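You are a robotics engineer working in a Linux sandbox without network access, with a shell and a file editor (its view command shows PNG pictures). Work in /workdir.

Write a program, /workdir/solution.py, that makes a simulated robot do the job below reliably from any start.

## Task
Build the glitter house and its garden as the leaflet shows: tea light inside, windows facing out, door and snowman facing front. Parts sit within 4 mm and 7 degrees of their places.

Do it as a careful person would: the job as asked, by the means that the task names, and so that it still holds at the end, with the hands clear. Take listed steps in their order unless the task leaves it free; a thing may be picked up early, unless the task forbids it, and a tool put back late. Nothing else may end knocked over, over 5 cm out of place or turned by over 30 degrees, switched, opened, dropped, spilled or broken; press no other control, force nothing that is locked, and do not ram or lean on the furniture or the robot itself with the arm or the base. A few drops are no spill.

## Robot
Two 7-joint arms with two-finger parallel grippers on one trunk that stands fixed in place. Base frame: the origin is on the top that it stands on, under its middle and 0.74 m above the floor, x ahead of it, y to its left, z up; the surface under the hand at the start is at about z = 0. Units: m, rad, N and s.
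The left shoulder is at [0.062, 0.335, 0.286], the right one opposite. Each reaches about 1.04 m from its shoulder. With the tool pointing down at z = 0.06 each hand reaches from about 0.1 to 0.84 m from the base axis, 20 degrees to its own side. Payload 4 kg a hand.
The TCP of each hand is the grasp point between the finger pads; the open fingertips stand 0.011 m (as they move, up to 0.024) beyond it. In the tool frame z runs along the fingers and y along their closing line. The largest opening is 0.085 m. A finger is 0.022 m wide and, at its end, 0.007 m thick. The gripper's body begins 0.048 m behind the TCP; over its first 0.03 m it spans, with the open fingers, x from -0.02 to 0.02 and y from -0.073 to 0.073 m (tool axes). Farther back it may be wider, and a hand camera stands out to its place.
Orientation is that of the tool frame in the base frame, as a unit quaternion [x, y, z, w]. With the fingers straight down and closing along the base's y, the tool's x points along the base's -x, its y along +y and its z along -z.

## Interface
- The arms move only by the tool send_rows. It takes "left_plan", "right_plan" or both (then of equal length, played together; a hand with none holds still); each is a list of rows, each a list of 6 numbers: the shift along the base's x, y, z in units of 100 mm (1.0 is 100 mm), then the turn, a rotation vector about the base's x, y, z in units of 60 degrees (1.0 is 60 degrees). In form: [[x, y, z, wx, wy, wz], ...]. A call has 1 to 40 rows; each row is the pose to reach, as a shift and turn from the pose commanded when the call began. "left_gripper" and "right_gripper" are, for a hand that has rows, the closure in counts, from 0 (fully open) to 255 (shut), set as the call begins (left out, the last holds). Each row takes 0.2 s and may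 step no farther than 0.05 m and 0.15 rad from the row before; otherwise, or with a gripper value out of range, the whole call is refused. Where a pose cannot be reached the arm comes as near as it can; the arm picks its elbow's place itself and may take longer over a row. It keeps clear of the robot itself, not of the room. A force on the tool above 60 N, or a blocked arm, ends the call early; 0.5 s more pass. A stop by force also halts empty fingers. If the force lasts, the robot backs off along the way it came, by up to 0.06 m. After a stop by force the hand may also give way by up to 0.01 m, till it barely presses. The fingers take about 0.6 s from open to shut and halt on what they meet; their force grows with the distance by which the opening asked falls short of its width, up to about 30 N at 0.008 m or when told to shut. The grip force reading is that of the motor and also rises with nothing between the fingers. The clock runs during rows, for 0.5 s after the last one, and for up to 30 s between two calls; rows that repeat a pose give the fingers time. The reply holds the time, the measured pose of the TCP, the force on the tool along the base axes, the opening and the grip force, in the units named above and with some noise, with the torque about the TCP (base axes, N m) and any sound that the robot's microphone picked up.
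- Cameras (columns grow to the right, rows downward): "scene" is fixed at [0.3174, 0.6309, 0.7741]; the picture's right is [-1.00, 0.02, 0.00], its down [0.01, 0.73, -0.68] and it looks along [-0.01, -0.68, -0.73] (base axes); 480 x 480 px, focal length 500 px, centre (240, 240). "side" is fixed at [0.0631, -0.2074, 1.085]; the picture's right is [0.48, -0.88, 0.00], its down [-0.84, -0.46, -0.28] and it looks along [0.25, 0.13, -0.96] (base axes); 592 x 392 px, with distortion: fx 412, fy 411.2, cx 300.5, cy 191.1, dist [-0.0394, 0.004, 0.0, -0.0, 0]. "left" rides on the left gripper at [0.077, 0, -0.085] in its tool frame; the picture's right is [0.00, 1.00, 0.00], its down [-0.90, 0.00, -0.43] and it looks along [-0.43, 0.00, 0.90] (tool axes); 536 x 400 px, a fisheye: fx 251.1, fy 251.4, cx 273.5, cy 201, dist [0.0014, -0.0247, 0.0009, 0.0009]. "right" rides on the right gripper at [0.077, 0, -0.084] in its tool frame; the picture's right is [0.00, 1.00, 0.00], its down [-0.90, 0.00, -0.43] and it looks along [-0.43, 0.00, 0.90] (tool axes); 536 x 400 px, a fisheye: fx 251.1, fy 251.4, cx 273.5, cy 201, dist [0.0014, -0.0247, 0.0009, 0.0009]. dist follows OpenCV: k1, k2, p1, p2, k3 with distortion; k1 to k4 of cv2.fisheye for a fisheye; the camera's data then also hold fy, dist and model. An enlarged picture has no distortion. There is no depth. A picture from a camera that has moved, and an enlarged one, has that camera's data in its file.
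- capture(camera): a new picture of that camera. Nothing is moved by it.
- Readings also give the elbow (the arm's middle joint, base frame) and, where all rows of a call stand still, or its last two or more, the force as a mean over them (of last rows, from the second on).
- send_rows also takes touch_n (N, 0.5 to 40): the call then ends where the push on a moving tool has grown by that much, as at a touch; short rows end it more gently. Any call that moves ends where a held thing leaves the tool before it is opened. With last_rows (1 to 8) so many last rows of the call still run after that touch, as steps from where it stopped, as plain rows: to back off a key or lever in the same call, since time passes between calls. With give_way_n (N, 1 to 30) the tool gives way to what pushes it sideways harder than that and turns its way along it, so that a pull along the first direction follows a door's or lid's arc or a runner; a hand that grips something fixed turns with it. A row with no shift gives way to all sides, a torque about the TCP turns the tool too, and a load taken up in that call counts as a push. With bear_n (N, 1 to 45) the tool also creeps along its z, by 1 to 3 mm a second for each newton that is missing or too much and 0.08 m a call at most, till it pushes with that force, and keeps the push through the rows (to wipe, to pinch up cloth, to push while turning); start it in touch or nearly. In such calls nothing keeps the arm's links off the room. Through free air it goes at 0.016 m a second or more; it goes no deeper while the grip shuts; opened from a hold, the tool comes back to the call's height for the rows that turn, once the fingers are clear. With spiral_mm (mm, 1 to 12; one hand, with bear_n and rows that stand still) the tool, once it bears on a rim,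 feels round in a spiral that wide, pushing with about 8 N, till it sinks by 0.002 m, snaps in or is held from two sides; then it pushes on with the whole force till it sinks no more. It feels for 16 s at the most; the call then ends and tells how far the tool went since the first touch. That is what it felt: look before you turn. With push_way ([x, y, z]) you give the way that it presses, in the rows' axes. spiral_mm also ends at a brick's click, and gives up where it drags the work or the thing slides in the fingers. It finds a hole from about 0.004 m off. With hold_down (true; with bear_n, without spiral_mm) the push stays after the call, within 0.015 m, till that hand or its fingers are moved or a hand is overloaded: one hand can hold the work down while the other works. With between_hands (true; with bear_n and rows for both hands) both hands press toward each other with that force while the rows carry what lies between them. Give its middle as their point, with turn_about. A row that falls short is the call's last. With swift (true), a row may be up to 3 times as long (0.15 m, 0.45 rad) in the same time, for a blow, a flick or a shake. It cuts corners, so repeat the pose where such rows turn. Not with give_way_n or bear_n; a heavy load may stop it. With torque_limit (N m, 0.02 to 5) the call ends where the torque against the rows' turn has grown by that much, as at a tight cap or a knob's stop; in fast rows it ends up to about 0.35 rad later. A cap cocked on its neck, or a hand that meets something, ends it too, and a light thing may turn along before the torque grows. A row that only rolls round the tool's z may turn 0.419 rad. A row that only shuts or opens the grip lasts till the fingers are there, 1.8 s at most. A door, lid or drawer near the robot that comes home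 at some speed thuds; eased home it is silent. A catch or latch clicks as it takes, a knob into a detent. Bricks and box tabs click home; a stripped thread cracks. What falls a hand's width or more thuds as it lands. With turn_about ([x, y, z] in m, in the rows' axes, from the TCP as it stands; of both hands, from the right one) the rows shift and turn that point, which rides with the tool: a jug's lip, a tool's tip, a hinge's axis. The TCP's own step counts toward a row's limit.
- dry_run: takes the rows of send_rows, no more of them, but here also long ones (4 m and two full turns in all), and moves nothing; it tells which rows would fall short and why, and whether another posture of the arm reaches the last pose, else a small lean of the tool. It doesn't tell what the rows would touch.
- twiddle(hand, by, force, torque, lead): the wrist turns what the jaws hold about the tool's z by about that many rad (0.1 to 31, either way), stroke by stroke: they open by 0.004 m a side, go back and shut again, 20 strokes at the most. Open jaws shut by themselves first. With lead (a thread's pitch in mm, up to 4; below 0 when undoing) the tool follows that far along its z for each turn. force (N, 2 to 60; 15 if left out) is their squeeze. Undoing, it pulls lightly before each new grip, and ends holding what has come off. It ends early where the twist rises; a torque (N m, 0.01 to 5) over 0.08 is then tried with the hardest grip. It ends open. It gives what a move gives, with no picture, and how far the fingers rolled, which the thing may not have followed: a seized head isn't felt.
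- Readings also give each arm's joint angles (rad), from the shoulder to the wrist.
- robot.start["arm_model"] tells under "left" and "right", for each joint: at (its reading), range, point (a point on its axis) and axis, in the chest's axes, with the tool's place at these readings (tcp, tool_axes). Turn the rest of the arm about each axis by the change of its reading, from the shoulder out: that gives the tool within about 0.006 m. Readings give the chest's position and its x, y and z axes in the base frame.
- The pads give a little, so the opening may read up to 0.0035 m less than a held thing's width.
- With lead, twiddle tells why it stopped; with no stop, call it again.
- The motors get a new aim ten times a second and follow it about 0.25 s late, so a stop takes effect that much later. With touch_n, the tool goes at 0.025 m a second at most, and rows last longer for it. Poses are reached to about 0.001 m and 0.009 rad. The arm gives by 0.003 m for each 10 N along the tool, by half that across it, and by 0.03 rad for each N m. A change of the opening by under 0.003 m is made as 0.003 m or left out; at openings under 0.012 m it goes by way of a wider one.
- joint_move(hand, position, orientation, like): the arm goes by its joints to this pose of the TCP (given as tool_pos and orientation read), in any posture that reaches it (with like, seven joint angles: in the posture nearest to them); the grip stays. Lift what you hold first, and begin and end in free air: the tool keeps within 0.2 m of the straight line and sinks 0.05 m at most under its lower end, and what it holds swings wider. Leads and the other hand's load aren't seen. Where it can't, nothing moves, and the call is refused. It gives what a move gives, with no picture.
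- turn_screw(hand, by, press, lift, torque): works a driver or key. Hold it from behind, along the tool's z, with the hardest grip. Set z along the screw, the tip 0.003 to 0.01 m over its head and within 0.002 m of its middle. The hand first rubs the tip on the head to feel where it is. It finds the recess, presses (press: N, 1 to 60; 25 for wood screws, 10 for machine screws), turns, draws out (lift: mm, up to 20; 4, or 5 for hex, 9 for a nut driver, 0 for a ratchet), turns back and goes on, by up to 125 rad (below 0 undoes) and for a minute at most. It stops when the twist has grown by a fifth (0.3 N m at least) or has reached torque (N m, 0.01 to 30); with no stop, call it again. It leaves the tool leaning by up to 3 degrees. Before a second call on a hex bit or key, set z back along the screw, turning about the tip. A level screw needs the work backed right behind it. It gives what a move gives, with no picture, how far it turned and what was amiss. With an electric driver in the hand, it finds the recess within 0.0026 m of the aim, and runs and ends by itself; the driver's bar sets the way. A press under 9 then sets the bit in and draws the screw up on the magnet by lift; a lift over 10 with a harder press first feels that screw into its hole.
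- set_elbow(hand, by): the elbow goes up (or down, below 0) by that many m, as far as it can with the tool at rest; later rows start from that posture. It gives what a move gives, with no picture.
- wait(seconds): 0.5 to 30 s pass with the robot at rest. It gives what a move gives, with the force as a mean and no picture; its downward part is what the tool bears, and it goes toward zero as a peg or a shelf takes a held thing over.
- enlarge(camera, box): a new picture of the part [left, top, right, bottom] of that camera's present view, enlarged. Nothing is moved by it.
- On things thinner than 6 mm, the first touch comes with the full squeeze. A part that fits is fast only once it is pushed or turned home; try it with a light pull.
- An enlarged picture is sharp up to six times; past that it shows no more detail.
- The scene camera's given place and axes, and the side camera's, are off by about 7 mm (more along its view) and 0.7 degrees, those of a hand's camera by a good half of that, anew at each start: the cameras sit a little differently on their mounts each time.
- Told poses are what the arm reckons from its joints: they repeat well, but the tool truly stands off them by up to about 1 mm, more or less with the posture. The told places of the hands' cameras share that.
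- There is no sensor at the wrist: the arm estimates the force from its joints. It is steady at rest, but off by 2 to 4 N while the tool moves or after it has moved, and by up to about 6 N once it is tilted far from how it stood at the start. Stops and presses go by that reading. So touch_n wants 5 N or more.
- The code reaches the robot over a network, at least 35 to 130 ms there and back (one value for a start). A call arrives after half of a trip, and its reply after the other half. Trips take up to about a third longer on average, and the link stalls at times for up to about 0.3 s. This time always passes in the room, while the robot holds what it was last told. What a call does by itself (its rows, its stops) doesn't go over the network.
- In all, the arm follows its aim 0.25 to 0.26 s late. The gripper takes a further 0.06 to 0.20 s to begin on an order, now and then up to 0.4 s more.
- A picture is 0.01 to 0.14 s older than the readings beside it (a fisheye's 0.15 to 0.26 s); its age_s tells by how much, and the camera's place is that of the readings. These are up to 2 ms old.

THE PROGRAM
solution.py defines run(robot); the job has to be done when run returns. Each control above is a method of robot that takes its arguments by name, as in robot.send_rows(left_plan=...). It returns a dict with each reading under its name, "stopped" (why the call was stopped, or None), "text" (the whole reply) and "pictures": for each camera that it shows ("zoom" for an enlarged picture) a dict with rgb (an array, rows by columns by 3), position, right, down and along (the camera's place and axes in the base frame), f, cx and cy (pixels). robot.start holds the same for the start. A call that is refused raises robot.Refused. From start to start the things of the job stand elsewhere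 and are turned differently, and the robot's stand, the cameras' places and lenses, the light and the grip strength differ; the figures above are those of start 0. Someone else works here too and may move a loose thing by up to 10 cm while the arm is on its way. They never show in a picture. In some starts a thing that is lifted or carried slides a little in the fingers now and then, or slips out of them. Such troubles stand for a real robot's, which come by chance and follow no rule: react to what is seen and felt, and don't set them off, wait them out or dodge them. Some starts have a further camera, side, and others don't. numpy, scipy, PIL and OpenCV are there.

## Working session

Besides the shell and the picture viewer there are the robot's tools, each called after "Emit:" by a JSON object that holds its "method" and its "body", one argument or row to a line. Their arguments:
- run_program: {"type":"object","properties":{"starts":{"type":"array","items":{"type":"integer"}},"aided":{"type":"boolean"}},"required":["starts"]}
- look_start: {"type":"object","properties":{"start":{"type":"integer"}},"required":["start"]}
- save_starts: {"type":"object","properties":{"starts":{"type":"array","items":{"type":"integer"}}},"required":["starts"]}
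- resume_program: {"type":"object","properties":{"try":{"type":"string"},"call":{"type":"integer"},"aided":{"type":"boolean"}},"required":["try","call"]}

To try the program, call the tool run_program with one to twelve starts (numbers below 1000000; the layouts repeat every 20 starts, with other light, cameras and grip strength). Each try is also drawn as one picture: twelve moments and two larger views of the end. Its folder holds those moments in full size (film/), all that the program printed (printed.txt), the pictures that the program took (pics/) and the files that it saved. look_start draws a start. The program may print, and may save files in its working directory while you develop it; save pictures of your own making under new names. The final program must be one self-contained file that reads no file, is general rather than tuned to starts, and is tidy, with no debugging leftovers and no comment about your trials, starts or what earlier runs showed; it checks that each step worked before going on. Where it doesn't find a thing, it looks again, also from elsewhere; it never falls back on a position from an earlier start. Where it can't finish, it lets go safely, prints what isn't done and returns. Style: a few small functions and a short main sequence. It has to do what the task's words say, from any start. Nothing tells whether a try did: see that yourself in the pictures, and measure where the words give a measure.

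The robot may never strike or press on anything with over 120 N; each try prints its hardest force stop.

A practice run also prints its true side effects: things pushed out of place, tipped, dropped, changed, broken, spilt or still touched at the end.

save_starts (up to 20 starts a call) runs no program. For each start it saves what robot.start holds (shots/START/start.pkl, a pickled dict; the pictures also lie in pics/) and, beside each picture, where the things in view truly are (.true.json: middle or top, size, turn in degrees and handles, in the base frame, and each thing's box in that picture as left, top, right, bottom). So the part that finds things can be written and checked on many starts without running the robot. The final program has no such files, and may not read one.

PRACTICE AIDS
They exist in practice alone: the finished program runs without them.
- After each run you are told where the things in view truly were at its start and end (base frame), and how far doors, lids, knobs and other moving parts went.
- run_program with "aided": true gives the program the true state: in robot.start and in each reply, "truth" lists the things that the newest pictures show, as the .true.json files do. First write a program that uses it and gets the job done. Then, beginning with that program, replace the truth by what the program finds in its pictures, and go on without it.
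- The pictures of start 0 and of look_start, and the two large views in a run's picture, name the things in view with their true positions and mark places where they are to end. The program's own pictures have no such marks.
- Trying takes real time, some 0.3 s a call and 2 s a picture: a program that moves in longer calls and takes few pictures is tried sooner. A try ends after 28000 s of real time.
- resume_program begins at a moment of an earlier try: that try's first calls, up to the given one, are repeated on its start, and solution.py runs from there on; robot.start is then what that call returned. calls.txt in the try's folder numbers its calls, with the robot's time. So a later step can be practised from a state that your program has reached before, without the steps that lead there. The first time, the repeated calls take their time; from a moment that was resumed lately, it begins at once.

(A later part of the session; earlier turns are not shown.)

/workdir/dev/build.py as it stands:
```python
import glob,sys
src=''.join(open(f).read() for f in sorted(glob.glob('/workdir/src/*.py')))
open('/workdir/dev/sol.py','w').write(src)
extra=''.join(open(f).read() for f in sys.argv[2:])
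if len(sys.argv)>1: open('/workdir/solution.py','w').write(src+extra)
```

```bash
cd /workdir; cat src/c_vision.py
```

```text
# ---------------------------------------------------------------- seeing

# For each colour: log(R/G) and log(B/G) under white light, their spreads, and the range of its brightness against the base's.
COLOURS = np.float32([
    (0.04, -0.05, 0.09, 0.12, 0.36, 9),     # white
    (0.09, -0.10, 0.14, 0.14, 0.30, 9),     # cream
    (0.22, -0.19, 0.21, 0.11, 0.20, 9),     # beige
    (1.10, -0.08, 0.47, 0.22, 0.05, 9),     # red
    (0.58, -0.25, 0.19, 0.18, 0.05, 0.6),   # brick
    (-0.27, -0.58, 0.36, 0.25, 0.03, 9),    # green
    (-0.42, -0.18, 0.32, 0.16, 0.03, 9),    # teal
    (0.05, -0.04, 0.14, 0.17, 0.01, 0.42),  # black
    (0.27, -0.70, 0.16, 0.25, 0.30, 9),     # amber
    (0.65, -0.85, 0.17, 0.30, 0.08, 9),     # orange
    (0.39, -0.55, 0.17, 0.17, 0.05, 0.42),  # brown
    (0.24, -0.36, 0.12, 0.16, 0.15, 9),     # wood
    (0.34, -0.40, 0.12, 0.17, 0.05, 9),     # rack
    (0.01, 0.00, 0.12, 0.13, 0.01, 0.60),   # slot
    (0.07, -0.06, 0.16, 0.20, 0.01, 9),     # robot
    (0.19, -0.30, 0.10, 0.15, 0.05, 9),     # unknown, mostly the table
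])
NEAR, FAR = (5, 3, 2, 1.5, 1, 0.8), (15, 10, 6, 3, 1.5, 1, 0.8)  # how far edges are looked for, round by round
SKEW = 25.0  # how far the boards, the leaflet and the tray may be turned from facing the robot


def likeness(rgb, colour):
    """How well white-balanced pixels fit a colour, from 0 to 1."""
    u, v, u_spread, v_spread, darkest, brightest = np.moveaxis(COLOURS[colour], -1, 0)
    r, g, b = np.moveaxis(np.log(rgb + 0.03), -1, 0)
    light = np.log(rgb @ np.float32([1, 1, 1]) / 3 + 1e-3)
    beyond = np.maximum(0, np.maximum(np.log(darkest) - light, light - np.log(brightest)))
    return np.exp(-0.5 * (((r - g - u) / u_spread) ** 2 + ((b - g - v) / v_spread) ** 2) ** 2 - 0.5 * (beyond / 0.15) ** 2)


class View:
    """An enlarged picture, the pose of its camera (T), which rides on a hand (local), and the robot's parts that may show in it."""

    def __init__(self, picture, arm, robot_parts=()):
        self.told, self.mount = arm.T, inv(arm.T) @ camera_pose(picture)
        self.local, self.arm, self.robot_parts = arm.T @ arm.correction, arm, list(robot_parts)
        self.raw, self.f, self.centre = picture["rgb"], picture["f"], np.array([picture["cx"], picture["cy"]])
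        self.size = np.array(self.raw.shape[1::-1])

    T = property(lambda self: self.local @ self.mount)

    def rgb(self, blur):
        return cv2.GaussianBlur(self.raw.astype(np.float32), (0, 0), blur) / np.float32(self.arm.white)

    def project(self, points):
        local = moved(inv(self.T), points)
        return local[..., :2] / np.maximum(local[..., 2:], 1e-3) * self.f + self.centre

    def rays(self, pixels):
        return unit(np.column_stack([(pixels - self.centre) / self.f, np.ones(len(pixels))]) @ self.T[:3, :3].T)

    def shows(self, pixels, border=0):
        return ((pixels >= border) & (pixels <= self.size - 1 - border)).all(-1)

    def scale(self, point):
        """Pixels to a mm at a point."""
        return self.f / norm(point - self.T[:3, 3])


def camera_pose(picture):
    axes = Rotation.from_matrix(np.column_stack([picture[k] for k in ("right", "down", "along")]))
    return frame(np.array(picture["position"]) * 1000, axes.as_matrix())


def visible_edges(view, thing, scene, most):
    """Points on the thing's edges that should show in the view, their normals in the picture, and the colours on both sides."""
    eye, rows = view.T[:3, 3], thing.shape.edges
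    to_eye = moved(inv(thing.T), eye) - rows[:, :3]
    first, second = (np.sum(rows[:, k:k + 3] * to_eye, axis=1) > 0 for k in (6, 9))
    rows = rows[(first != second) | (first & (np.sum(rows[:, 6:9] * rows[:, 9:], axis=1) < 0.7))]
    rows = rows[view.shows(view.project(moved(thing.T, rows[:, :3])), 6)]
    rows = rows[np.random.default_rng(0).permutation(len(rows))[:most]]
    points = moved(thing.T, rows[:, :3])
    pixels = view.project(points)
    normals = unit(view.project(moved(thing.T, rows[:, :3] + 0.1 * rows[:, 3:6])) - pixels)[:, ::-1] * (1, -1)
    rays = view.rays(np.vstack([pixels, pixels - 1.5 * normals, pixels + 1.5 * normals]))
    reach, colour, facing = (np.split(a, 3) for a in cast(eye, rays, [*scene, *view.robot_parts]))
    distance = norm(points - eye, axis=1)
    apart = np.abs(np.minimum(reach[1], 1e4) - np.minimum(reach[2], 1e4)) > 8
    keep = (reach[0] > distance - 0.8) & ((colour[1] != colour[2]) | (np.sum(facing[1] * facing[2], axis=1) < 0.7) | apart)
    for side in (1, 2):
        keep &= (colour[side] != ROBOT) | (reach[side] > distance + 5)
    return rows[keep, :3], pixels[keep], normals[keep], colour[1][keep], colour[2][keep]


def match_edges(view, thing, scene, window, most=800):
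    """Looks up to window mm across each visible edge for the step in the picture that fits its colours."""
    points, pixels, normals, before, after = visible_edges(view, thing, scene, most)
    if not len(points):
        return points, pixels, normals, np.zeros(0)
    span = max(2.0, window * view.scale(thing.middle()))
    step = max(0.5, span / 24)
    side = int(np.ceil(max(2.5, 2 * step) / step))
    offsets = np.arange(-np.ceil(span / step) - side, np.ceil(span / step) + side + 1) * step
    grid = (pixels[:, None] + normals[:, None] * offsets[:, None]).astype(np.float32)
    profile = cv2.remap(view.rgb(max(0.9, step)), grid[..., 0], grid[..., 1], cv2.INTER_CUBIC, borderMode=cv2.BORDER_REPLICATE)
    profile = np.maximum(profile, 0)
    slope = norm(np.gradient(profile, axis=1), axis=2)
    a, b = profile[:, :-2 * side], profile[:, 2 * side:]
    contrast = norm(a - b, axis=2) / (norm(a + b, axis=2) / 2 + 0.1)
    fits = np.ones_like(contrast)
    for here, own, other in ((a, before, after), (b, after, before)):
        fits *= np.where((own >= ROBOT)[:, None], 1 - 0.6 * likeness(here, other[:, None]), 0.25 + 0.75 * likeness(here, own[:, None]))
    left, mid, right = slope[:, side - 1:-side - 1], slope[:, side:-side], slope[:, side + 1:1 - side]
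    quality = contrast / (contrast + 0.12) * fits * ((mid >= left) & (mid > right))
    best = (quality * np.exp(-0.5 * (offsets[side:-side] / span) ** 2)).argmax(1)
    k = np.arange(len(points)), best
    fine = (right[k] - left[k]) / np.maximum(2 * (2 * mid[k] - left[k] - right[k]), 1e-9)
    found = offsets[side + best] + np.clip(fine, -0.5, 0.5) * step
    return points, pixels + normals * found[:, None], normals, quality[k]


def refine(views, free, scene, windows=(5, 2.5, 1.2, 0.6), loose=()):
    """Moves things, and loose cameras, till the edges of the models lie on those of the pictures.

    free: pairs of a thing and how far it may be off along and about its own axes; loose: the same for groups of views.
    Returns for each thing the share of its edges that were found where the model has them.
    """
    groups = [([thing], spread) for thing, spread in free] + list(loose)
    starts = [[member.local for member in members] for members, _ in groups]
    spread = np.concatenate([s for _, s in groups]).astype(float)
    active, x = np.flatnonzero(spread), np.zeros(len(spread))
    scene = list(scene) + [thing for thing, _ in free if thing not in scene]

    def misfit(x):
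        for k, (members, _) in enumerate(groups):
            change = nudge(x[6 * k:6 * k + 6])
            for member, start in zip(members, starts[k]):
                member.local = start @ change
        return np.concatenate([np.sum((v.project(moved(t.T, p)) - m) * n, axis=1) for v, t, (p, m, n, _) in matches])

    for window in (*windows, windows[-1]):
        matches = [(v, t, match_edges(v, t, scene, window)) for v in views for t, _ in free]
        quality = np.concatenate([m[3] for _, _, m in matches])
        scale = np.concatenate([np.full(len(m[3]), v.scale(t.middle())) for v, t, m in matches])
        error = misfit(x)
        jacobian = np.column_stack([(misfit(x + 1e-3 * np.eye(len(x))[k]) - error) / 1e-3 for k in active])
        step = np.zeros(len(active))
        for share in (1, 0.5, 0.35, 0.25, 0.25):
            tolerance = np.maximum(0.5, share * window * scale)
            weight = quality / (1 + ((error + jacobian @ step) / tolerance) ** 2) ** 2 / (tolerance + 1.5) ** 2
            step = -np.linalg.solve(jacobian.T * weight @ jacobian + np.diag(spread[active] ** -2),
                                    jacobian.T @ (weight * error) + x[active] / spread[active] ** 2)
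        x[active] += step
        error = misfit(x)
    found = (np.abs(error) < np.maximum(1.0, 0.45 * scale)) & (quality > 0.1)
    owner = np.concatenate([np.full(len(m[3]), [t for t, _ in free].index(t)) for _, t, m in matches])
    return [found[owner == k].sum() / (np.sum(owner == k) + 8) for k in range(len(free))]


def in_sight(thing, eye, scene, most=400):
    """Points on the thing's faces, their colours, and how squarely each is seen from the eye (0 if it is hidden)."""
    shape = thing.shape
    chances = 1 / np.bincount(shape.colours)[shape.colours]
    chosen = np.random.default_rng(0).choice(len(chances), most, p=chances / chances.sum())
    points, normals = moved(thing.T, shape.faces[chosen, :3]), shape.faces[chosen, 3:] @ thing.T[:3, :3].T
    rays = unit(points - eye)
    free = cast(eye, rays, scene)[0] > norm(points - eye, axis=1) - 0.01
    return points, shape.colours[chosen], free * np.maximum(0, -np.sum(normals * rays, axis=1))


def colour_at(view, points, colours, within=0.0):
    """How well the picture shows these colours at these points, or within some mm of them."""
    pixels = view.project(points)
    around = pixels + np.array([(0, 0), (1, 0), (0, 1), (-1, 0), (0, -1)])[:, None] * within * view.scale(points[0])
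    u, v = np.moveaxis(np.round(np.clip(around, 0, view.size - 1)).astype(int), -1, 0)
    return likeness(view.rgb(0.7)[v, u], colours).max(0) * view.shows(pixels)


def colour_fit(thing, views, scene):
    """How well the worst of the thing's colours shows where it should."""
    found, seen = np.zeros((2, len(COLOURS)))
    for view in views:
        points, colours, weights = in_sight(thing, view.T[:3, 3], scene + view.robot_parts)
        np.add.at(found, colours, weights * colour_at(view, points, colours, 1.0))
        np.add.at(seen, colours, weights)
    return min(found[seen > 12] / seen[seen > 12], default=0)


def turn_to_nose(head, views, scene):
    """Turns the head about its axis to where its nose shows, or else is hidden. Tells whether that was a large turn."""
    turns = np.arange(-180, 180)
    points = moved(head.T @ pose(yaw=90), lathe([(r, NOSE_HEIGHT) for r in (11.5, 13, 14.5)], len(turns)))
    votes = np.zeros(len(points))
    for view in views:
        eye = view.T[:3, 3]
        reach, colour, _ = cast(eye, unit(points - eye), scene + view.robot_parts)
        votes += ((reach > norm(points - eye, axis=1)) | (colour == ORANGE)) * (colour_at(view, points, ORANGE) - 0.2)
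    best = turns[np.argmax(gaussian_filter1d(votes.reshape(3, -1).sum(0), 6, mode="wrap") - np.abs(turns) / 1000)]
    head.T = head.T @ pose(yaw=best)
    return abs(best) > 5


def fit(views, free, scene, *options):
    """As refine, but it also finds the nose if the last of the things has one."""
    shares, thing = refine(views, free, scene, *options), free[-1][0]
    if ORANGE in thing.shape.colours and turn_to_nose(thing, views, scene):
        shares = refine(views, free, scene, *options)
    return shares


def has_slid(part, freedom, start, share, views, scene):
    """Whether a held part fits far better after a slide or a swing between the pads; if so, it is moved there."""
    pads, fits = part.carrier.T @ pose(z=fingertip(part.carrier.width) - 11), [(max(0.6, share + 0.12), part.T, False)]
    for drop, swing in ((7, 0), (14, 0), (21, 0), (28, 0), (3, -9), (3, 9), (3, -18), (3, 18)):
        part.T = shifted(pads @ pose(pitch=swing) @ inv(pads) @ start, -drop * UP)
        fits.append((refine(views, [(part, freedom)], scene, (6, 4, 2, 1, 0.8))[0], part.T, True))
    _, part.T, slid = max(fits, key=lambda found: found[0])
    return slid


def track(views, free, scene, loose=()):
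    """Follows things over a short way, or else a longer one. Returns one that does not show there, if there is one."""
    members, (last, freedom) = [thing for thing, _ in free] + views, free[-1]
    before, start, held = [member.local for member in members], last.T, isinstance(last.carrier, Arm)
    for windows in (NEAR, FAR):
        shares = fit(views, free, scene, windows, loose)
        if held and windows is NEAR and shares[-1] < 0.85 and has_slid(last, freedom, start, shares[-1], views, scene):
            shares = fit(views, free, scene, windows, loose)
        missed = next((thing for (thing, _), share in zip(free, shares) if share < 0.42 and not thing.faint), None)
        if not missed:
            break
        for member, local in zip(members, before):
            member.local = local
    return missed


class Evidence:
    """Tells how much better a thing at some pose would explain the colours in the views than the rest of the scene does."""

    def __init__(self, thing, views, scene, ruled_out=()):
        self.middle, self.ruled_out = thing.shape.middle, ruled_out
        self.blocks = [t for t in scene + trunk() if t is not thing and t.name in ("leaflet", "tray", "trunk")]
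        members = [thing] + [t for t in scene if t.rides_on(thing)]
        self.others = [t for t in scene if t not in members]
        places = [np.eye(4) if t is thing else t.pose_on(thing) for t in members]
        rows = np.vstack([np.column_stack([moved(T, t.shape.faces[:, :3]), t.shape.faces[:, 3:] @ T[:3, :3].T, t.shape.colours,
                                           np.full(len(t.shape.faces), t.shape.spacing ** 2)]) for t, T in zip(members, places)])
        often = np.sqrt(np.bincount(rows[:, 6].astype(int), rows[:, 7]))[rows[:, 6].astype(int)] / rows[:, 7]
        often[rows[:, 6] == RACK] *= 3
        rows = rows[np.random.default_rng(0).choice(len(rows), 1000, p=1 / often / np.sum(1 / often))]
        self.points, self.normals = rows[:, :3].astype(np.float32), rows[:, 3:6].astype(np.float32)
        self.size = norm(self.points, axis=1).max()
        self.palette, self.colours = np.unique(rows[:, 6].astype(int), return_inverse=True)
        self.maps = [(view, *self.study(view)) for view in views]

    def study(self, view):
        width, height = view.size // 4
        pixels = np.mgrid[:height, :width][::-1].reshape(2, -1).T * 4 + 1.5
        reach, colour, _ = cast(view.T[:3, 3], view.rays(pixels), self.others + view.robot_parts)
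        colour = cv2.resize(colour.reshape(height, width).astype(np.uint8), view.size.tolist(), interpolation=cv2.INTER_NEAREST)
        rgb = view.rgb(0.7)
        table = rgb[(colour == UNKNOWN) & (likeness(rgb, UNKNOWN) > 0.02)][::10] + 0.03
        if len(table) > 3000:
            rgb *= np.exp([COLOURS[UNKNOWN, 0], 0, COLOURS[UNKNOWN, 1]]) / np.median(table / table[:, 1:2], axis=0)
        known = np.maximum(*(likeness(rgb, spread(colour, np.ones((5, 5)))) for spread in (cv2.erode, cv2.dilate)))
        own = np.array([likeness(rgb, c) for c in self.palette])
        return reach.reshape(height, width), own - np.maximum(known, 0.5 * (1 - own))

    def hints(self, rng):
        """Places about where the views show the thing's colours, and the rest of the scene does not account for them."""
        places = [np.zeros((0, 2))]
        for view, reach, gain in self.maps:
            for colour in gain:
                v, u = rng.permutation(np.argwhere(colour > 0.5))[:300].T
                rays, eye = view.rays(np.column_stack([u, v])), view.T[:3, 3]
                distance = np.minimum(reach[v // 4, u // 4], eye[2] / np.maximum(-rays[:, 2], 0.01)) - rng.uniform(0, self.size, len(u))
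                places.append(eye[:2] + rays[:, :2] * distance[:, None] + rng.normal(size=(len(u), 2)) * self.size / 5)
        return np.vstack(places)

    def weigh(self, poses, count=1000):
        """For each pose: the evidence summed over the views, and the most that it could be."""
        R, origin = poses[:, :3, :3].astype(np.float32), poses[:, None, :3, 3].astype(np.float32)
        points, normals = self.points[:count] @ R.transpose(0, 2, 1) + origin, self.normals[:count] @ R.transpose(0, 2, 1)
        total, most = np.zeros((2, len(poses)))
        for view, reach, gain in self.maps:
            near = np.flatnonzero(view.shows(view.project(poses[:, :3, 3]), -self.size * view.scale(poses[:, :3, 3].mean(0)) - 40))
            pixels = view.project(points[near])
            n, m = np.nonzero(view.shows(pixels, 1))
            (u, v), n = (pixels[n, m].T + 0.5).astype(int), near[n]
            to_eye = view.T[:3, 3] - points[n, m]
            distance = norm(to_eye, axis=1)
            area = np.maximum(0, np.sum(normals[n, m] * to_eye, axis=1) / distance) * (distance < reach[v // 4, u // 4] + 2) / count
            total += np.bincount(n, area * gain[self.colours[m], v, u], len(poses))
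            most += np.bincount(n, area, len(poses))
        return total, most + 0.03

    def score(self, poses, count=1000):
        total, most = self.weigh(poses, count)
        middles = poses[:, :3, :3] @ self.middle + poses[:, :3, 3]
        barred = [*(norm(middles - place, axis=1) < 25 for place in self.ruled_out),
                  *(t.shape.solids[0].distance(moved(inv(t.T), middles)) < 8 for t in self.blocks)]
        return total / np.sqrt(most + 0.3) - np.any(barred, axis=0)

    def agreement(self, T):
        return np.divide(*self.weigh(T[None]))[0]


def set_down(shape, rotations, places, scene):
    """Poses that put the shape's middle over the places, resting on the table or on a board."""
    poses = np.tile(np.eye(4), (len(places), 1, 1))
    poses[:, :3, :3], poses[:, :2, 3] = rotations, places - (rotations @ shape.middle)[:, :2]
    points = shape.outline @ rotations.transpose(0, 2, 1) + poses[:, None, :3, 3]
    floor = np.zeros(points.shape[:2])
    for board in (t for t in scene if t.name in BOARDS):
        size = board.shape.solids[0].corners.max(0)
        floor[(np.abs(moved(inv(board.T), points)[..., :2]) < size[:2] - 3).all(-1)] = size[2]
    poses[:, 2, 3] = (floor - points[..., 2]).max(1)
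    return poses


def varied_best(poses, scores, shape, count):
    """Indices of the best poses, with no more than a few of them alike in place and attitude."""
    order = np.argsort(-scores)
    cells = np.round(np.column_stack([(poses[:, :2, :3] @ shape.middle + poses[:, :2, 3]) / 60, poses[:, 2, 2] * 1.4]))
    taken = Counter()
    ranks = [taken.update([cell]) or taken[cell] for cell in map(tuple, cells[order])]
    return order[np.argsort(np.array(ranks) > 3 + count / 15, kind="stable")[:count]]


def search(thing, evidence, low, high):
    """The poses that fit the evidence best, with the thing's middle between the corners low and high."""
    rng, shape, standing = np.random.default_rng(0), thing.shape, thing.rests is None
    below = [] if standing else evidence.others

    def attitudes(n):
        yaws, spins = rng.uniform(-1, 1, (2, n))
        tilts, rolls = np.zeros((2, n)) if standing else np.array(thing.rests)[rng.integers(len(thing.rests), size=n)].T
        tilts = np.where(rng.random(n) < 0.25 * (not standing), rng.uniform(-100, 100, n), tilts)  # it may lean on something
        return Rotation.from_euler("ZXZ", np.column_stack([yaws * (SKEW if standing else 180) - 90, tilts, spins * rolls]), True).as_matrix()

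    count, hints = int(np.clip(np.prod(np.subtract(high, low)), 4000, 24000)), evidence.hints(rng)
    hints = hints[((hints > low) & (hints < high)).all(1)]
    places = rng.uniform(low, high, (count, 2))
    if len(hints) and not standing:
        places[count // 3:] = rng.choice(hints, count - count // 3)
    poses = set_down(shape, attitudes(len(places)), places, below)
    scores = evidence.score(poses, 30 + 30 * standing)
    for parents, children, step, count in ((300, 12, 1, 60), (100, 25, 0.7, 100), (50, 30, 0.5, 150), (24, 30, 0.35, 200),
                                           (16, 30, 0.2, 300), (12, 30, 0.12, 400), (12, 30, 0.06, 400)):
        poses = np.repeat(poses[varied_best(poses, scores, shape, parents)], children, axis=0)
        vary = (np.arange(len(poses)) % children > 0)[:, None] * step
        turns = rng.normal(size=(len(poses), 3)) * vary * ((0, 0, 9) if standing else (8, 8, 25))
        rotations = Rotation.from_rotvec(turns, degrees=True).as_matrix() @ poses[:, :3, :3]
        anew = (rng.random(len(poses)) < vary[:, 0] - 0.4) | standing & (rotations[:, 1, 0] > -np.cos(np.radians(SKEW)))
        rotations[anew] = attitudes(anew.sum())
        places = (poses[:, :2, :3] @ shape.middle + poses[:, :2, 3]) + rng.normal(size=(len(poses), 2)) * vary * (4 + shape.radius / 8)
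        poses = set_down(shape, rotations, np.clip(places, low, high), below)
        scores = evidence.score(poses, count * (1 + standing))
        best = scores.reshape(-1, children).argmax(1) + np.arange(0, len(poses), children)
        poses, scores = poses[best], scores[best]
    poses = np.array([*poses, *(T for T in thing.slots() if np.array_equal(np.clip(T[:2, 3], low, high), T[:2, 3]))])
    return poses[np.argsort(-evidence.score(poses))]


def distinct(poses, shape):
    """The poses that differ from all before them."""
    marks = poses[:, :3, :3] @ (shape.middle + 10 * UP) + poses[:, :3, 3]
    return [T for k, T in enumerate(poses) if not k or norm(marks[:k] - marks[k], axis=1).min() > 3]


def balance_white(arm, views, base=None):
    """Takes a camera's white from the base's top or, while that is unknown, from the coolest of its bright pixels."""
    pixels, samples = np.mgrid[:530:6, :530:6].reshape(2, -1).T, []
    for view in views:
        shown = pixels
        if base:
            _, colour, normal = cast(view.T[:3, 3], view.rays(pixels), [base, *view.robot_parts])
            shown = pixels[(colour == WHITE) & (normal[:, 2] > 0.9)]
        samples.append(view.raw[shown[:, 1], shown[:, 0]].astype(float))
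    samples = np.vstack(samples)
    if not base:
        samples = samples[samples.min(1) >= np.percentile(samples.min(1), 90)]
        samples = samples[samples[:, 2] / samples[:, 0] >= np.median(samples[:, 2] / samples[:, 0])]
    arm.white = np.median(samples, axis=0)
```

```bash
cd /workdir; cat src/b_models.py; cat dev/fakeall.sh; cat dev/hook.py
```

```text
# ---------------------------------------------------------------- the kit

WHITE, CREAM, BEIGE, RED, BRICK, GREEN, TEAL, BLACK, AMBER, ORANGE, BROWN, WOOD, RACK, SLOT, ROBOT, UNKNOWN = range(16)

BASE_TOP, SLOT_FLOOR, RACK_TOP, RACK_SLOT_FLOOR, NOSE_HEIGHT = 20.0, 7.0, 16.5, 6.0, 7.8
BOARDS = ("base", "wall rack", "tree rack")
WALL_SLOTS = [(-50, y, 90.6, 3.6) for y in (92, 40, -20, -75)] + [(62, y, 60.6, 3.6) for y in (40, 92)]
TREE_SLOTS = [(-68, y, 26.6, 3.6) for y in (-85, -29, 27, 83)] + [(88, -75, 10.6, 10.6)]
GABLE = [(-45, 0), (45, 0), (45, 74), (0, 119), (-45, 74)]


def cavities(slots, floor, top, colours):
    """The chamfers and shafts of slots, which are given by their middles and sizes."""
    def cavity(x, y, dx, dy, *levels):
        return np.vstack([box((x - dx / 2 - wider, x + dx / 2 + wider), (y - dy / 2 - wider, y + dy / 2 + wider), (z,)) for wider, z in levels])

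    return ([(colours[0], cavity(*slot, (0, top - 1.2), (1.2, top))) for slot in slots]
            + [(colours[1], cavity(*slot, (0, floor), (0, top - 1.2))) for slot in slots])


def rack_shape(slots):
    return Shape([(RACK, box((-110, 110), (-110, 110), (0, RACK_TOP)))], 5, cavities(slots, RACK_SLOT_FLOOR, RACK_TOP, (RACK, BROWN)))


def leaflet_shape():
    return Shape([(CREAM, np.array([(x, y, z) for x in (-212, 212) for y, z in ((0, 0), (148, 257), (200, 0))]))], 10)


def tray_shape():
    sides = [box((-135, 135), (112, 115), (0, 52)), box((132, 135), (-115, 115), (0, 52))]
    return Shape([(CREAM, p) for side in sides for p in (side, side * (-1, -1, 1))]
                 + [(CREAM, box((-132, 132), (-112, 112), (0, 4))), (RED, lathe([(80, 4), (70, 35), (30, 55)], 24))], 8)


def base_shape():
    slots = [(0, -2, 90.6, 3.6), (0, 66, 90.6, 3.6), (-42.5, 32, 3.6, 60.6), (42.5, 32, 3.6, 60.6),
             (-100, 40, 26.6, 3.6), (-100, 40, 3.6, 26.6), (100, 34, 26.6, 3.6), (100, 34, 3.6, 26.6),
             (-78, -70, 90.6, 3.6), (78, -70, 90.6, 3.6), (-72, -30, 8.6, 8.6), (68, -28, 10.6, 10.6)]
    stones = [(BEIGE, lathe([(8, 20), (8, 20.3)], 10, at)) for at in ((3, -18), (-3, -36), (3, -54), (-3, -72))]
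    shape = Shape([(WHITE, box((-140, 140), (-85, 85), (0, BASE_TOP))), (WHITE, lathe([(23.1, 20), (23.1, 25.8)], 24, (0, 32))), *stones], 5,
                  cavities(slots, SLOT_FLOOR, BASE_TOP, (WHITE, SLOT)))
    shape.edges = shape.edges[shape.edges[:, 2] > BASE_TOP - 1.5]  # the sides take on the table's colour, which blurs the lower edges
    return shape


def painted(colour, xs, zs, layer):
    return colour, box(xs, (-1.5 - 0.02 * layer, -1.48 - 0.02 * layer), zs)


def wall_shape(outline, windows, extras=()):
    panes = [painted(colour, (x - 9 + rim, x + 9 - rim), (z - 11 + rim, z + 11 - rim), 1 + rim / 2)
             for x, z in windows for colour, rim in ((CREAM, 0), (AMBER, 2))]
    return Shape([(CREAM, plate(outline, (-1.48, 1.48))), (RED, plate(outline, (-1.5, -1.48))), (BEIGE, plate(outline, (1.48, 1.5))),
                  *panes, *extras], 3)


def door_wall_shape():
    return wall_shape(GABLE, [(-29.5, 42), (29.5, 42), (0, 86)], [
        painted(CREAM, (-12, 12), (13, 55), 1), painted(GREEN, (-10, 10), (15, 53), 2), (WHITE, box((-15, 15), (-9.5, -1.5), (57, 60)))])


def tree_shape(colour, slot_from_top):
    tiers = [(0, 13, 22, 13), (22, 29, 48, 17), (48, 24, 51.7, 22.3), (51.7, 22.3, 74, 12), (74, 18, 102, 5.5)]
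    pieces = []
    for z0, w0, z1, w1 in tiers:
        if (z0 > 50) == slot_from_top:
            half = plate([(1.8, z0), (w0, z0), (w1, z1), (1.8, z1)])
            pieces += [half, mirrored(half)]
        else:
            pieces.append(plate([(-w0, z0), (w0, z0), (w1, z1), (-w1, z1)]))
    return Shape([(colour, p) for p in pieces], 3)


def fence_shape():
    pickets = [plate([(x - 4, 18), (x + 4, 18), (x + 4, 42.8), (x, 47.8), (x - 4, 42.8)]) for x in np.linspace(-41, 41, 7)]
    rails = [box((-45, 45), (-1.5, 1.5), zs) for zs in ((0, 18), (31, 37))]
    return Shape([(BROWN, p) for p in pickets + rails], 3)


def roof_shape():
    slope = plate([(0, 51.5), (51.5, 0), (52, 0), (52, 4), (0, 56)], (-44, 44))
    ribs = [plate([(0, 45.5), (45.5, 0), (51.5, 0), (0, 51.5)], ys) for ys in ((-42, -39), (39, 42))]
    halves = [(WHITE, p) for half in [slope] + ribs for p in (half, mirrored(half))]
    return Shape(halves + [(BRICK, plate([(12, 44), (30, 26), (30, 78), (12, 78)], (-1, 17))),
                           (WHITE, box((11.2, 30.8), (-1.8, 17.8), (78, 80.6)))], 3)


def lamp_shape():
    def square(*levels):
        return np.vstack([box((-h, h), (-h, h), (z,)) for h, z in levels])
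    return Shape([(BLACK, square((4.8, 0), (4.8, 26))), (BLACK, square((2.65, 26), (2.65, 66.7))),
                  (AMBER, square((7.8, 66.7), (7.8, 84))), (BLACK, square((9.8, 84), (1.6, 93.2)))], 2)


def tea_light_shape():
    return Shape([(CREAM, lathe([(18.3, 0), (19, 0.7), (19, 17.3), (18.3, 18)], 24)),
                  (AMBER, lathe([(2.5, 18), (4.5, 23), (3.8, 29), (1, 37)], 10))], 2)


def body_shape():
    return Shape([(WOOD, lathe([(3, 0), (4, 1), (4, 12.5)], 12)), (WOOD, lathe([(2.5, 40), (2.5, 47), (1.6, 49)], 12)),
                  (CREAM, lathe([(9.5, 12.5), (13.8, 17.5), (15, 25.3), (13.8, 31.5), (9.2, 37.7)])),
                  (RED, lathe([(10.3, 37.7), (9.5, 40)]))], 1.6)


def head_shape():
    return Shape([(CREAM, lathe([(7, 0), (10, 3.5), (11, 8.8), (10.3, 13.3), (7.5, 17)])),
                  (BLACK, lathe([(12, 17), (12, 18.5)])), (BLACK, lathe([(7.5, 18.5), (7.5, 29.8)])),
                  (ORANGE, moved(pose(z=NOSE_HEIGHT, roll=90), lathe([(2, 10.3), (0.2, 17.3)], 8)))], 1.4)


Grip = namedtuple("Grip", "T width cost dip", defaults=[0])  # dip: how much farther the hand goes in, to be sure of a thin edge


def fingertip(gap):
    """How far the fingers reach beyond the TCP."""
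    return 24.5 - 57.15 + np.sqrt(57.15 ** 2 - (gap / 2 - 6) ** 2)


def pinches(width, lowest, across=(0,), leans=range(-45, 46, 15), spins=(0,), at=(0, 0), cost=0):
    """Poses of the hand on an upright part, with the pads reaching down to the lowest level."""
    grips = []
    for x, lean, spin, flip in itertools.product(across, leans, spins, (0, 180)):
        pad = pose(x, 0, lowest + 11 * (abs(np.sin(np.radians(lean))) + np.cos(np.radians(lean))), pitch=180 + lean)
        grips.append(Grip(pose(*at, yaw=spin) @ pad @ pose(z=11 - fingertip(width), yaw=flip), width, cost + (lean / 15) ** 2 + abs(x) / 6))
    return grips


def edge_pinches(width, middle, closing, depth=1.5, sides=(0, 180)):
    """Poses of the hand on a part that lies on its face, with the fingertips down to a depth past its middle plane."""
    return [Grip(pose(*middle, yaw=side) @ pose(roll=-90) @ pose(z=depth - 1.3 - fingertip(width), yaw=closing + flip), width, 0, 1.3)
            for side in sides for flip in (0, 180)]


def waist_pinches(width, levels, depth):
    """Poses of the hand all round a part that rolls, with the fingertips down to a depth past its axis."""
    return [Grip(pose(z=level, yaw=spin, pitch=lean) @ pose(z=depth - fingertip(width), yaw=flip), width, 2 + k + abs(spin) / 5)
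            for k, level in enumerate(levels) for lean, spin, flip in itertools.product(range(0, 360, 15), (0, -20, 20, -35, 35), (0, 180))]


def circling(rim):
    """A way down past a rim at some height over the seat, in narrowing circles: the chamfers do not guide a part that is pushed straight."""
    return [pose(z=rim + 0.8 - 3.6 * share, yaw=60 * k) @ pose(2 - 1.1 * share, yaw=-60 * k) for k, share in enumerate(np.linspace(0, 1, 24))]


def hooking():
    """The roof's way down: its back rib first draws the back gable upright, as the gables may lean apart."""
    return [pose(0, y, 50 + z, roll=roll) @ pose(z=-50) for y, z, roll in ((3.5, 12, -5), (3.5, 4, -5), (-2.5, 4, -5), (-2.5, 1, 0))]


class Part(Thing):
    """A piece of the kit: where it sits on its support, by which turns it may sit there, and how it can be gripped.

    rests lists how it may lie about: the tilt of its axis, and by how much it may be rolled about that.
    Spare grips serve only to pick it up, to be gripped anew.
    """

    def __init__(self, name, shape, support, seat, grips, turns=(0,), rests=((90, 0), (-90, 0)), rack=None, slot=np.eye(4)):
        super().__init__(name, shape, slot, rack)
        self.support, self.seats, self.grips, self.rests = support, [seat @ pose(yaw=turn) for turn in turns], grips, rests
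        self.round, self.rack, self.rack_slots = len(turns) > 4, rack, [slot, slot @ pose(yaw=180)] * bool(rack)
        self.rolls, self.spare_grips, self.watched_from = rests[1][0] in range(80, 91), [], []
        self.freedom, self.pauses, self.way_in, self.slack = (4, 4, 4, 5, 5, 0 if self.rolls else 6), [18], circling(13), (4.5, 7)

    def slots(self):
        return [self.rack.T @ slot for slot in self.rack_slots] + [self.support.T @ seat for seat in self.seats]

    def level(self):
        """The turn about its own axis that makes a grip close level on a round part, however it lies."""
        return pose(yaw=np.degrees(np.arctan2(self.T[2, 1], self.T[2, 0])) * self.rolls)

    def straightened(self):
        """Its pose, less a slight lean: gripped at that lean, it would jam in its slot."""
        return pose(*self.T[:3, 3], yaw_of(self.T)) if angle(self.T[:3, 2], UP) < 4 else self.T

    def sits_in(self, support, seat):
        goal = support.T @ seat
        turn = angle(self.T[:3, 2], goal[:3, 2]) if self.round else turn_between(self.T, goal)
        return norm(self.middle() - moved(goal, self.shape.middle)) < self.slack[0] and turn < self.slack[1]

    def settle(self):
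        """Lets it ride on what it now sits in, and tells whether that is its support."""
        places = [(self.support, seat) for seat in self.seats] + [(self.rack, slot) for slot in self.rack_slots]
        self.carrier, self.local = next((place for place in places if self.sits_in(*place)), (None, self.T))
        return self.carrier is self.support


def kit(base, wall_rack, tree_rack):
    """The parts in the leaflet's order."""
    hands, around, one_way = ("left", "right"), range(0, 360, 30), range(0, 61, 15)
    side, along_fence = [(-30, 0), (30, 0), (30, 72), (-30, 72)], (0, -14, 14, -27, 27, -36, 36)

    def racked(name, shape, seat, grips, rack, slot, turns=(0,), support=base):
        return Part(name, shape, support, seat, grips, turns, rack=rack, slot=pose(*slot[:2], RACK_SLOT_FLOOR))

    def slot(x, y, yaw=0):
        return pose(x, y, SLOT_FLOOR, yaw)

    light = Part("tea light", tea_light_shape(), base, pose(0, 32, BASE_TOP),
                 pinches(38, 8.5, (0, 4), one_way, around), around, [(0, 0), (90, 0), (133, 0)])
    gables = [racked("back wall", wall_shape(GABLE, [(-20, 45), (20, 45)]), slot(0, 66, 180), pinches(3, 78), wall_rack, WALL_SLOTS[0]),
              racked("door wall", door_wall_shape(), slot(0, -2), pinches(3, 78), wall_rack, WALL_SLOTS[1])]
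    sides = [racked(f"{name} wall", wall_shape(side, [(-14, 45), (14, 45)]), slot(42.5 * sign, 32, 90 * sign),
                    pinches(3, 40, (0, -7, 7)) + pinches(3, 52, (0, -7, 7), cost=6), wall_rack, place) for name, sign, place in zip(hands, (-1, 1), WALL_SLOTS[4:])]
    roof = Part("roof", roof_shape(), base, pose(0, 32, 74.5), pinches(20, 52, at=(21, 8)) + pinches(20, 60, spins=(0, 90), at=(21, 8), cost=4),
                rests=[(0, 0), (11, 180), (90, 0), (-90, 0), (105, 180), (130, 180)])
    greens = [racked(f"{name} green tree half", tree_shape(GREEN, True), slot(*at), pinches(3, 62), tree_rack, place, (0, 180))
              for name, at, place in zip(hands, ((-100, 40), (100, 34)), TREE_SLOTS)]
    teals = [racked(f"{name} teal tree half", tree_shape(TEAL, False), np.eye(4), pinches(3, 68, (-16.5, 16.5)), tree_rack, place,
                    (90, -90), green) for name, green, place in zip(hands, greens, TREE_SLOTS[2:])]
    lamp = racked("street lamp", lamp_shape(), slot(68, -28), pinches(20, 58, spins=(0, 90)) + pinches(20, 68, spins=(0, 90), cost=6),
                  tree_rack, TREE_SLOTS[4], (0, 180, 90, -90))
    body = Part("snowman body", body_shape(), base, pose(-72, -30, 8.5),
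                pinches(30, 16, (0, 4), one_way, around), around, [(0, 0), (90, 0), (59, 0), (115, 0)])
    head = Part("snowman head", head_shape(), body, pose(z=40), pinches(23, 4, (0, 3, 6), one_way, around)
                + pinches(15, 20, (0, 3), one_way, around, cost=4) + pinches(15, 20, (6,), one_way, around, cost=15), rests=[(0, 0), (85, 180)])
    fences = [racked(f"{name} fence", fence_shape(), slot(x, -70), pinches(3, 19, along_fence), wall_rack, place, (0, 180))
              for name, x, place in zip(hands, (-78, 78), WALL_SLOTS[2:])]
    gables[1].spare_grips = edge_pinches(30, (0, 0, 58.5), 90, -1.5, [0])
    lamp.spare_grips = edge_pinches(10, (0, 0, 12), 90, 4, range(0, 360, 90))
    roof.spare_grips = [grip._replace(T=pose(yaw=side) @ pose(36, 0, 17.8, 0, 135) @ pose(yaw=90) @ grip.T)
                        for side in (0, 180) for grip in pinches(3, 0, (0, -20, 20))]
    light.way_in, body.way_in, head.way_in, roof.way_in, roof.slack = circling(5.8), circling(11.5), [], hooking(), (3.5, 3)
    light.spare_grips, body.spare_grips = waist_pinches(38, (9, 3, 15), 7), waist_pinches(30, (25,), 8)
    head.spare_grips = waist_pinches(22, (8.8,), 6)
    for wall in sides:
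        wall.spare_grips = edge_pinches(60, (0, 0, 14), 90)
    for half in greens + teals:
        half.spare_grips = edge_pinches(26, (0, 0, 9), 90)
    for teal in teals:
        teal.pauses = [56, 18]
    for fence in fences:
        fence.spare_grips = [grip for x in (-34, -20.5, 20.5, 34) for grip in edge_pinches(46, (x, 0, 23), 0)]
        fence.rack_slots += [slot for gable in gables for slot in gable.rack_slots]
    return [light, *gables, *sides, roof, *greens, *teals, lamp, body, head, *fences]
export OMP_NUM_THREADS=1 OPENBLAS_NUM_THREADS=1
python3 dev/fake.py ${1:-0 1 2 3 4 5 6 7 8 9} > /tmp/a.txt 2>&1 &
python3 dev/fake.py ${2:-10 11 12 13 14 15 16 17 18 19} > /tmp/b.txt 2>&1; wait; cat /tmp/a.txt /tmp/b.txt


# ---- development hook: logs only
import pickle, sys, time, traceback
LOG, SNAPS, STATE = open('log.txt', 'w'), [], {'t': 0, 'n': 0, 'truth': {}, 'cell': None}
NAMES = {'tea light': 'battery tea light', 'roof': 'house roof', 'base': 'snowy base', 'left wall': 'side wall', 'right wall': 'side wall', 'left fence': 'picket fence', 'right fence': 'picket fence'}
def note(*a): print(f"{STATE['n']:4d} {STATE['t']:6.1f}", *a, file=LOG, flush=True)
def v6(T): return np.round(np.r_[T[:3, 3], Rotation.from_matrix(T[:3, :3]).as_rotvec(degrees=True)], 1).tolist()
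def true_off(t):
    name = NAMES.get(t.name, t.name.replace('left ', '').replace('right ', ''))
    c = [q for q in STATE['truth'] if q['name'] == name]
    if not c: return ''
    m = moved(t.T, t.shape.middle * ((0, 0, 1) if 'head' in name else 1)); q = min(c, key=lambda q: norm(np.array(q['centre']) * 1000 - m))
    return f"true{np.round(np.array(q['centre']) * 1000 - m, 1).tolist()} y{q['yaw']}/{np.degrees(np.arctan2(t.T[1, 0], t.T[0, 0])):.0f} t{q['tilt']}/{angle(t.T[:3, 2], UP):.1f}"
_call = Arm.call
def call(self, control, **k):
    try: r = _call(self, control, **k)
    except Trouble as e: note('REFUSED', str(e)[:200]); raise
    STATE['n'] += 1; STATE['t'] = r.get('t', STATE['t'])
    if control == 'enlarge': STATE['truth'] = r.get('truth', {})
    if control == 'dry_run' and 'fall short' in r['text']: note('  dry:', r['text'][:170])
    if control in ('send_rows', 'joint_move'):
        s = self.side; snd = [l for l in r['text'].split('\n') if 'sound' in l or 'hear' in l]
        rows = k.get(s + '_plan')
        if rows:
            w = np.array(rows[-1]); G = frame(self.T[:3, 3] + w[:3] * 100, Rotation.from_rotvec(w[3:] * np.pi / 3).as_matrix() @ self.T[:3, :3])
            A = frame(np.array(r[s + '_tool_pos']) * 1000, Rotation.from_quat(r[s + '_orientation']).as_matrix())
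            if not r['stopped'] and (norm((G - A)[:3, 3]) > 3 or turn_between(G, A) > 2): note('  SHORT', np.round((A - G)[:3, 3], 1), round(turn_between(G, A), 1), np.round(np.degrees(r[s + '_joint angles'])), len(rows))
        if r['stopped'] or snd or 'touch_n' in k or k.get(s + '_gripper') == 255 or control == 'joint_move':
            note(' ', control, s, 'gap', round(r[s + '_finger_gap'] * 1000, 1), 'F', r[s + '_force'], 'z', round(r[s + '_tool_pos'][2] * 1000, 1), r['stopped'] or '', snd or '')
    return r
Arm.call = call
def snap(label, views, free, scene, windows, loose):
    things = list(scene) + [t for t, _ in free if t not in scene]
    vs = [dict(jpg=cv2.imencode('.jpg', v.raw, [1, 96, cv2.IMWRITE_JPEG_SAMPLING_FACTOR, cv2.IMWRITE_JPEG_SAMPLING_FACTOR_444])[1], told=v.told, local=v.local, mount=v.mount, f=v.f, centre=v.centre, side=v.arm.side, white=v.arm.white, state=getattr(v, 'state', None)) for v in views]
    SNAPS.append(dict(truth=STATE['truth'], label=label, n=STATE['n'], views=vs, things=[(t.name, t.T, t.carrier.name if isinstance(t.carrier, Thing) else None) for t in things],
                      free=[(t.name, s) for t, s in free], windows=windows, loose=[([views.index(v) for v in g], s) for g, s in loose]))
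_view = Cell.view
def view(self, *a):
    v = _view(self, *a); v.state = [(b.T, b.gap, b.elbow) for b in self.arms]; STATE['cell'] = self; return v
Cell.view = view
_refine = refine
def refine(views, free, scene, windows=(5, 2.5, 1.2, 0.6), loose=()):
    fr = sys._getframe(1)
    while fr.f_code.co_name in ('fit', 'track'): fr = fr.f_back
    label = fr.f_code.co_name.replace('fit_closely', 'examine'); before = [t.T for t, _ in free]; cams = [g[0].T for g, _ in loose]
    if label == 'has_slid': return _refine(views, free, scene, windows, loose)
    new = not (SNAPS and STATE.get('last') is views[-1])
    if new and (len(views) < 5 or label == 'calibrate'): snap(label, views, free, scene, windows, loose)
    STATE['last'] = views[-1]
    out = _refine(views, free, scene, windows, loose)
    p = free[-1][0]; rel = ''
    if label == 'measure':
        plan = fr.f_locals['plan']; w = v6(inv(plan.support.T @ plan.seat) @ p.T); rel = f' seat{w[:5] if p.round else w}'
    if label == 'locate_camera': note('camera', v6(inv(views[0].told) @ views[0].local), round(out[0], 2))
    elif label != 'examine': note(f'#{len(SNAPS) - 1}', label + '!WIDE' * (windows[0] == 15), ' | '.join(f"{t.name} {s:.2f}" + (f" d{v6(inv(b) @ t.T)} {true_off(t)}" if t is p else f" {true_off(t).split(' y')[0]}") for (t, _), b, s in zip(free, before, out)) + rel)
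    else: STATE.setdefault('edges', []).append(round(float(out[-1]), 2))
    return out
def logged(cls, name, text):
    old = getattr(cls, name)
    def new(self, *a, **k):
        try: r = old(self, *a, **k)
        except Trouble as e: note(name, 'RAISED', type(e).__name__, getattr(e.args[0], 'name', e.args[0])); raise
        note(name, text(self, r, *a)); return r
    setattr(cls, name, new)
_spot = Cell.spot
def spot(self, thing, views, *a):
    if STATE.get('spotted') is not views[-1] and self.parts[0] in self.scene and len(views) < 5: snap('spot', views, [(thing, thing.freedom)], self.scene, (5, 2, 1), [])
    STATE['spotted'] = views[-1]
    return _spot(self, thing, views, *a)
Cell.spot = spot
logged(Cell, 'spot', lambda s, r, t, *a: f'#{len(SNAPS) - 1} {t.name} {r:.2f} {v6(t.T)}')
logged(Cell, 'fit_closely', lambda s, r, t, v: f"#{len(SNAPS) - 1} examine {t.name} {max(STATE.pop('edges'))} {len(v)}v {r} col {colour_fit(t, v, s.scene):.2f} {v6(t.T)} {true_off(t)}")
def plan_text(t, p):
    if not p: return f'{t.name} NONE'
    rest = p.giver.seat if p.giver else t.T
    return (f"HANDOVER [{plan_text(t, p.giver)}] " if p.giver else '') + f"{t.name} {p.arm.side} on {p.support.name} lean {angle((rest @ p.grip.T)[:3, 2], -UP):.0f}/{angle((p.support.T @ p.seat @ p.grip.T)[:3, 2], -UP):.0f} grip {np.round(moved(p.grip.T, UP * (fingertip(p.grip.width) - 11))).tolist()}"
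logged(Planner, 'choose', lambda s, p: plan_text(s.part, p))
_slid = has_slid
def has_slid(part, freedom, start, *a):
    r = _slid(part, freedom, start, *a)
    if r: note('SLID', part.name, v6(inv(start) @ part.T))
    return r
logged(Builder, 'inspect', lambda s, r: r)
logged(Builder, 'lower', lambda s, r, t, p, h, g: f'{h}->{g[-1][2, 3]}')
logged(Builder, 'pick', lambda s, r, t, p: t.name)
logged(Builder, 'place', lambda s, r, t, p: t.name)
logged(Builder, 'install', lambda s, r, t: f'{t.name} DONE')
_print = print
def print(*a, **k):
    if 'file' not in k: note('PRINT', *a)
    _print(*a, **k)
logged(Cell, 'find_again', lambda s, r, t: t.name)
_run = run
def run(robot):
    t0 = time.time()
    try: _run(robot)
    except Exception: note(traceback.format_exc()); print(traceback.format_exc()[-400:])
    finally:
        pickle.dump(SNAPS, open('snaps.pkl', 'wb')); note('END real', round(time.time() - t0), 'cpu', round(time.process_time()))
```

```bash
cd /workdir/dev; python3 build.py; cd /workdir; time bash dev/fakeall.sh | cut -c1-260 | tail -50
```

```text
Still running in the background as job /tmp/bash_jobs.1000/1175a15e4048 (pid 10934).
```

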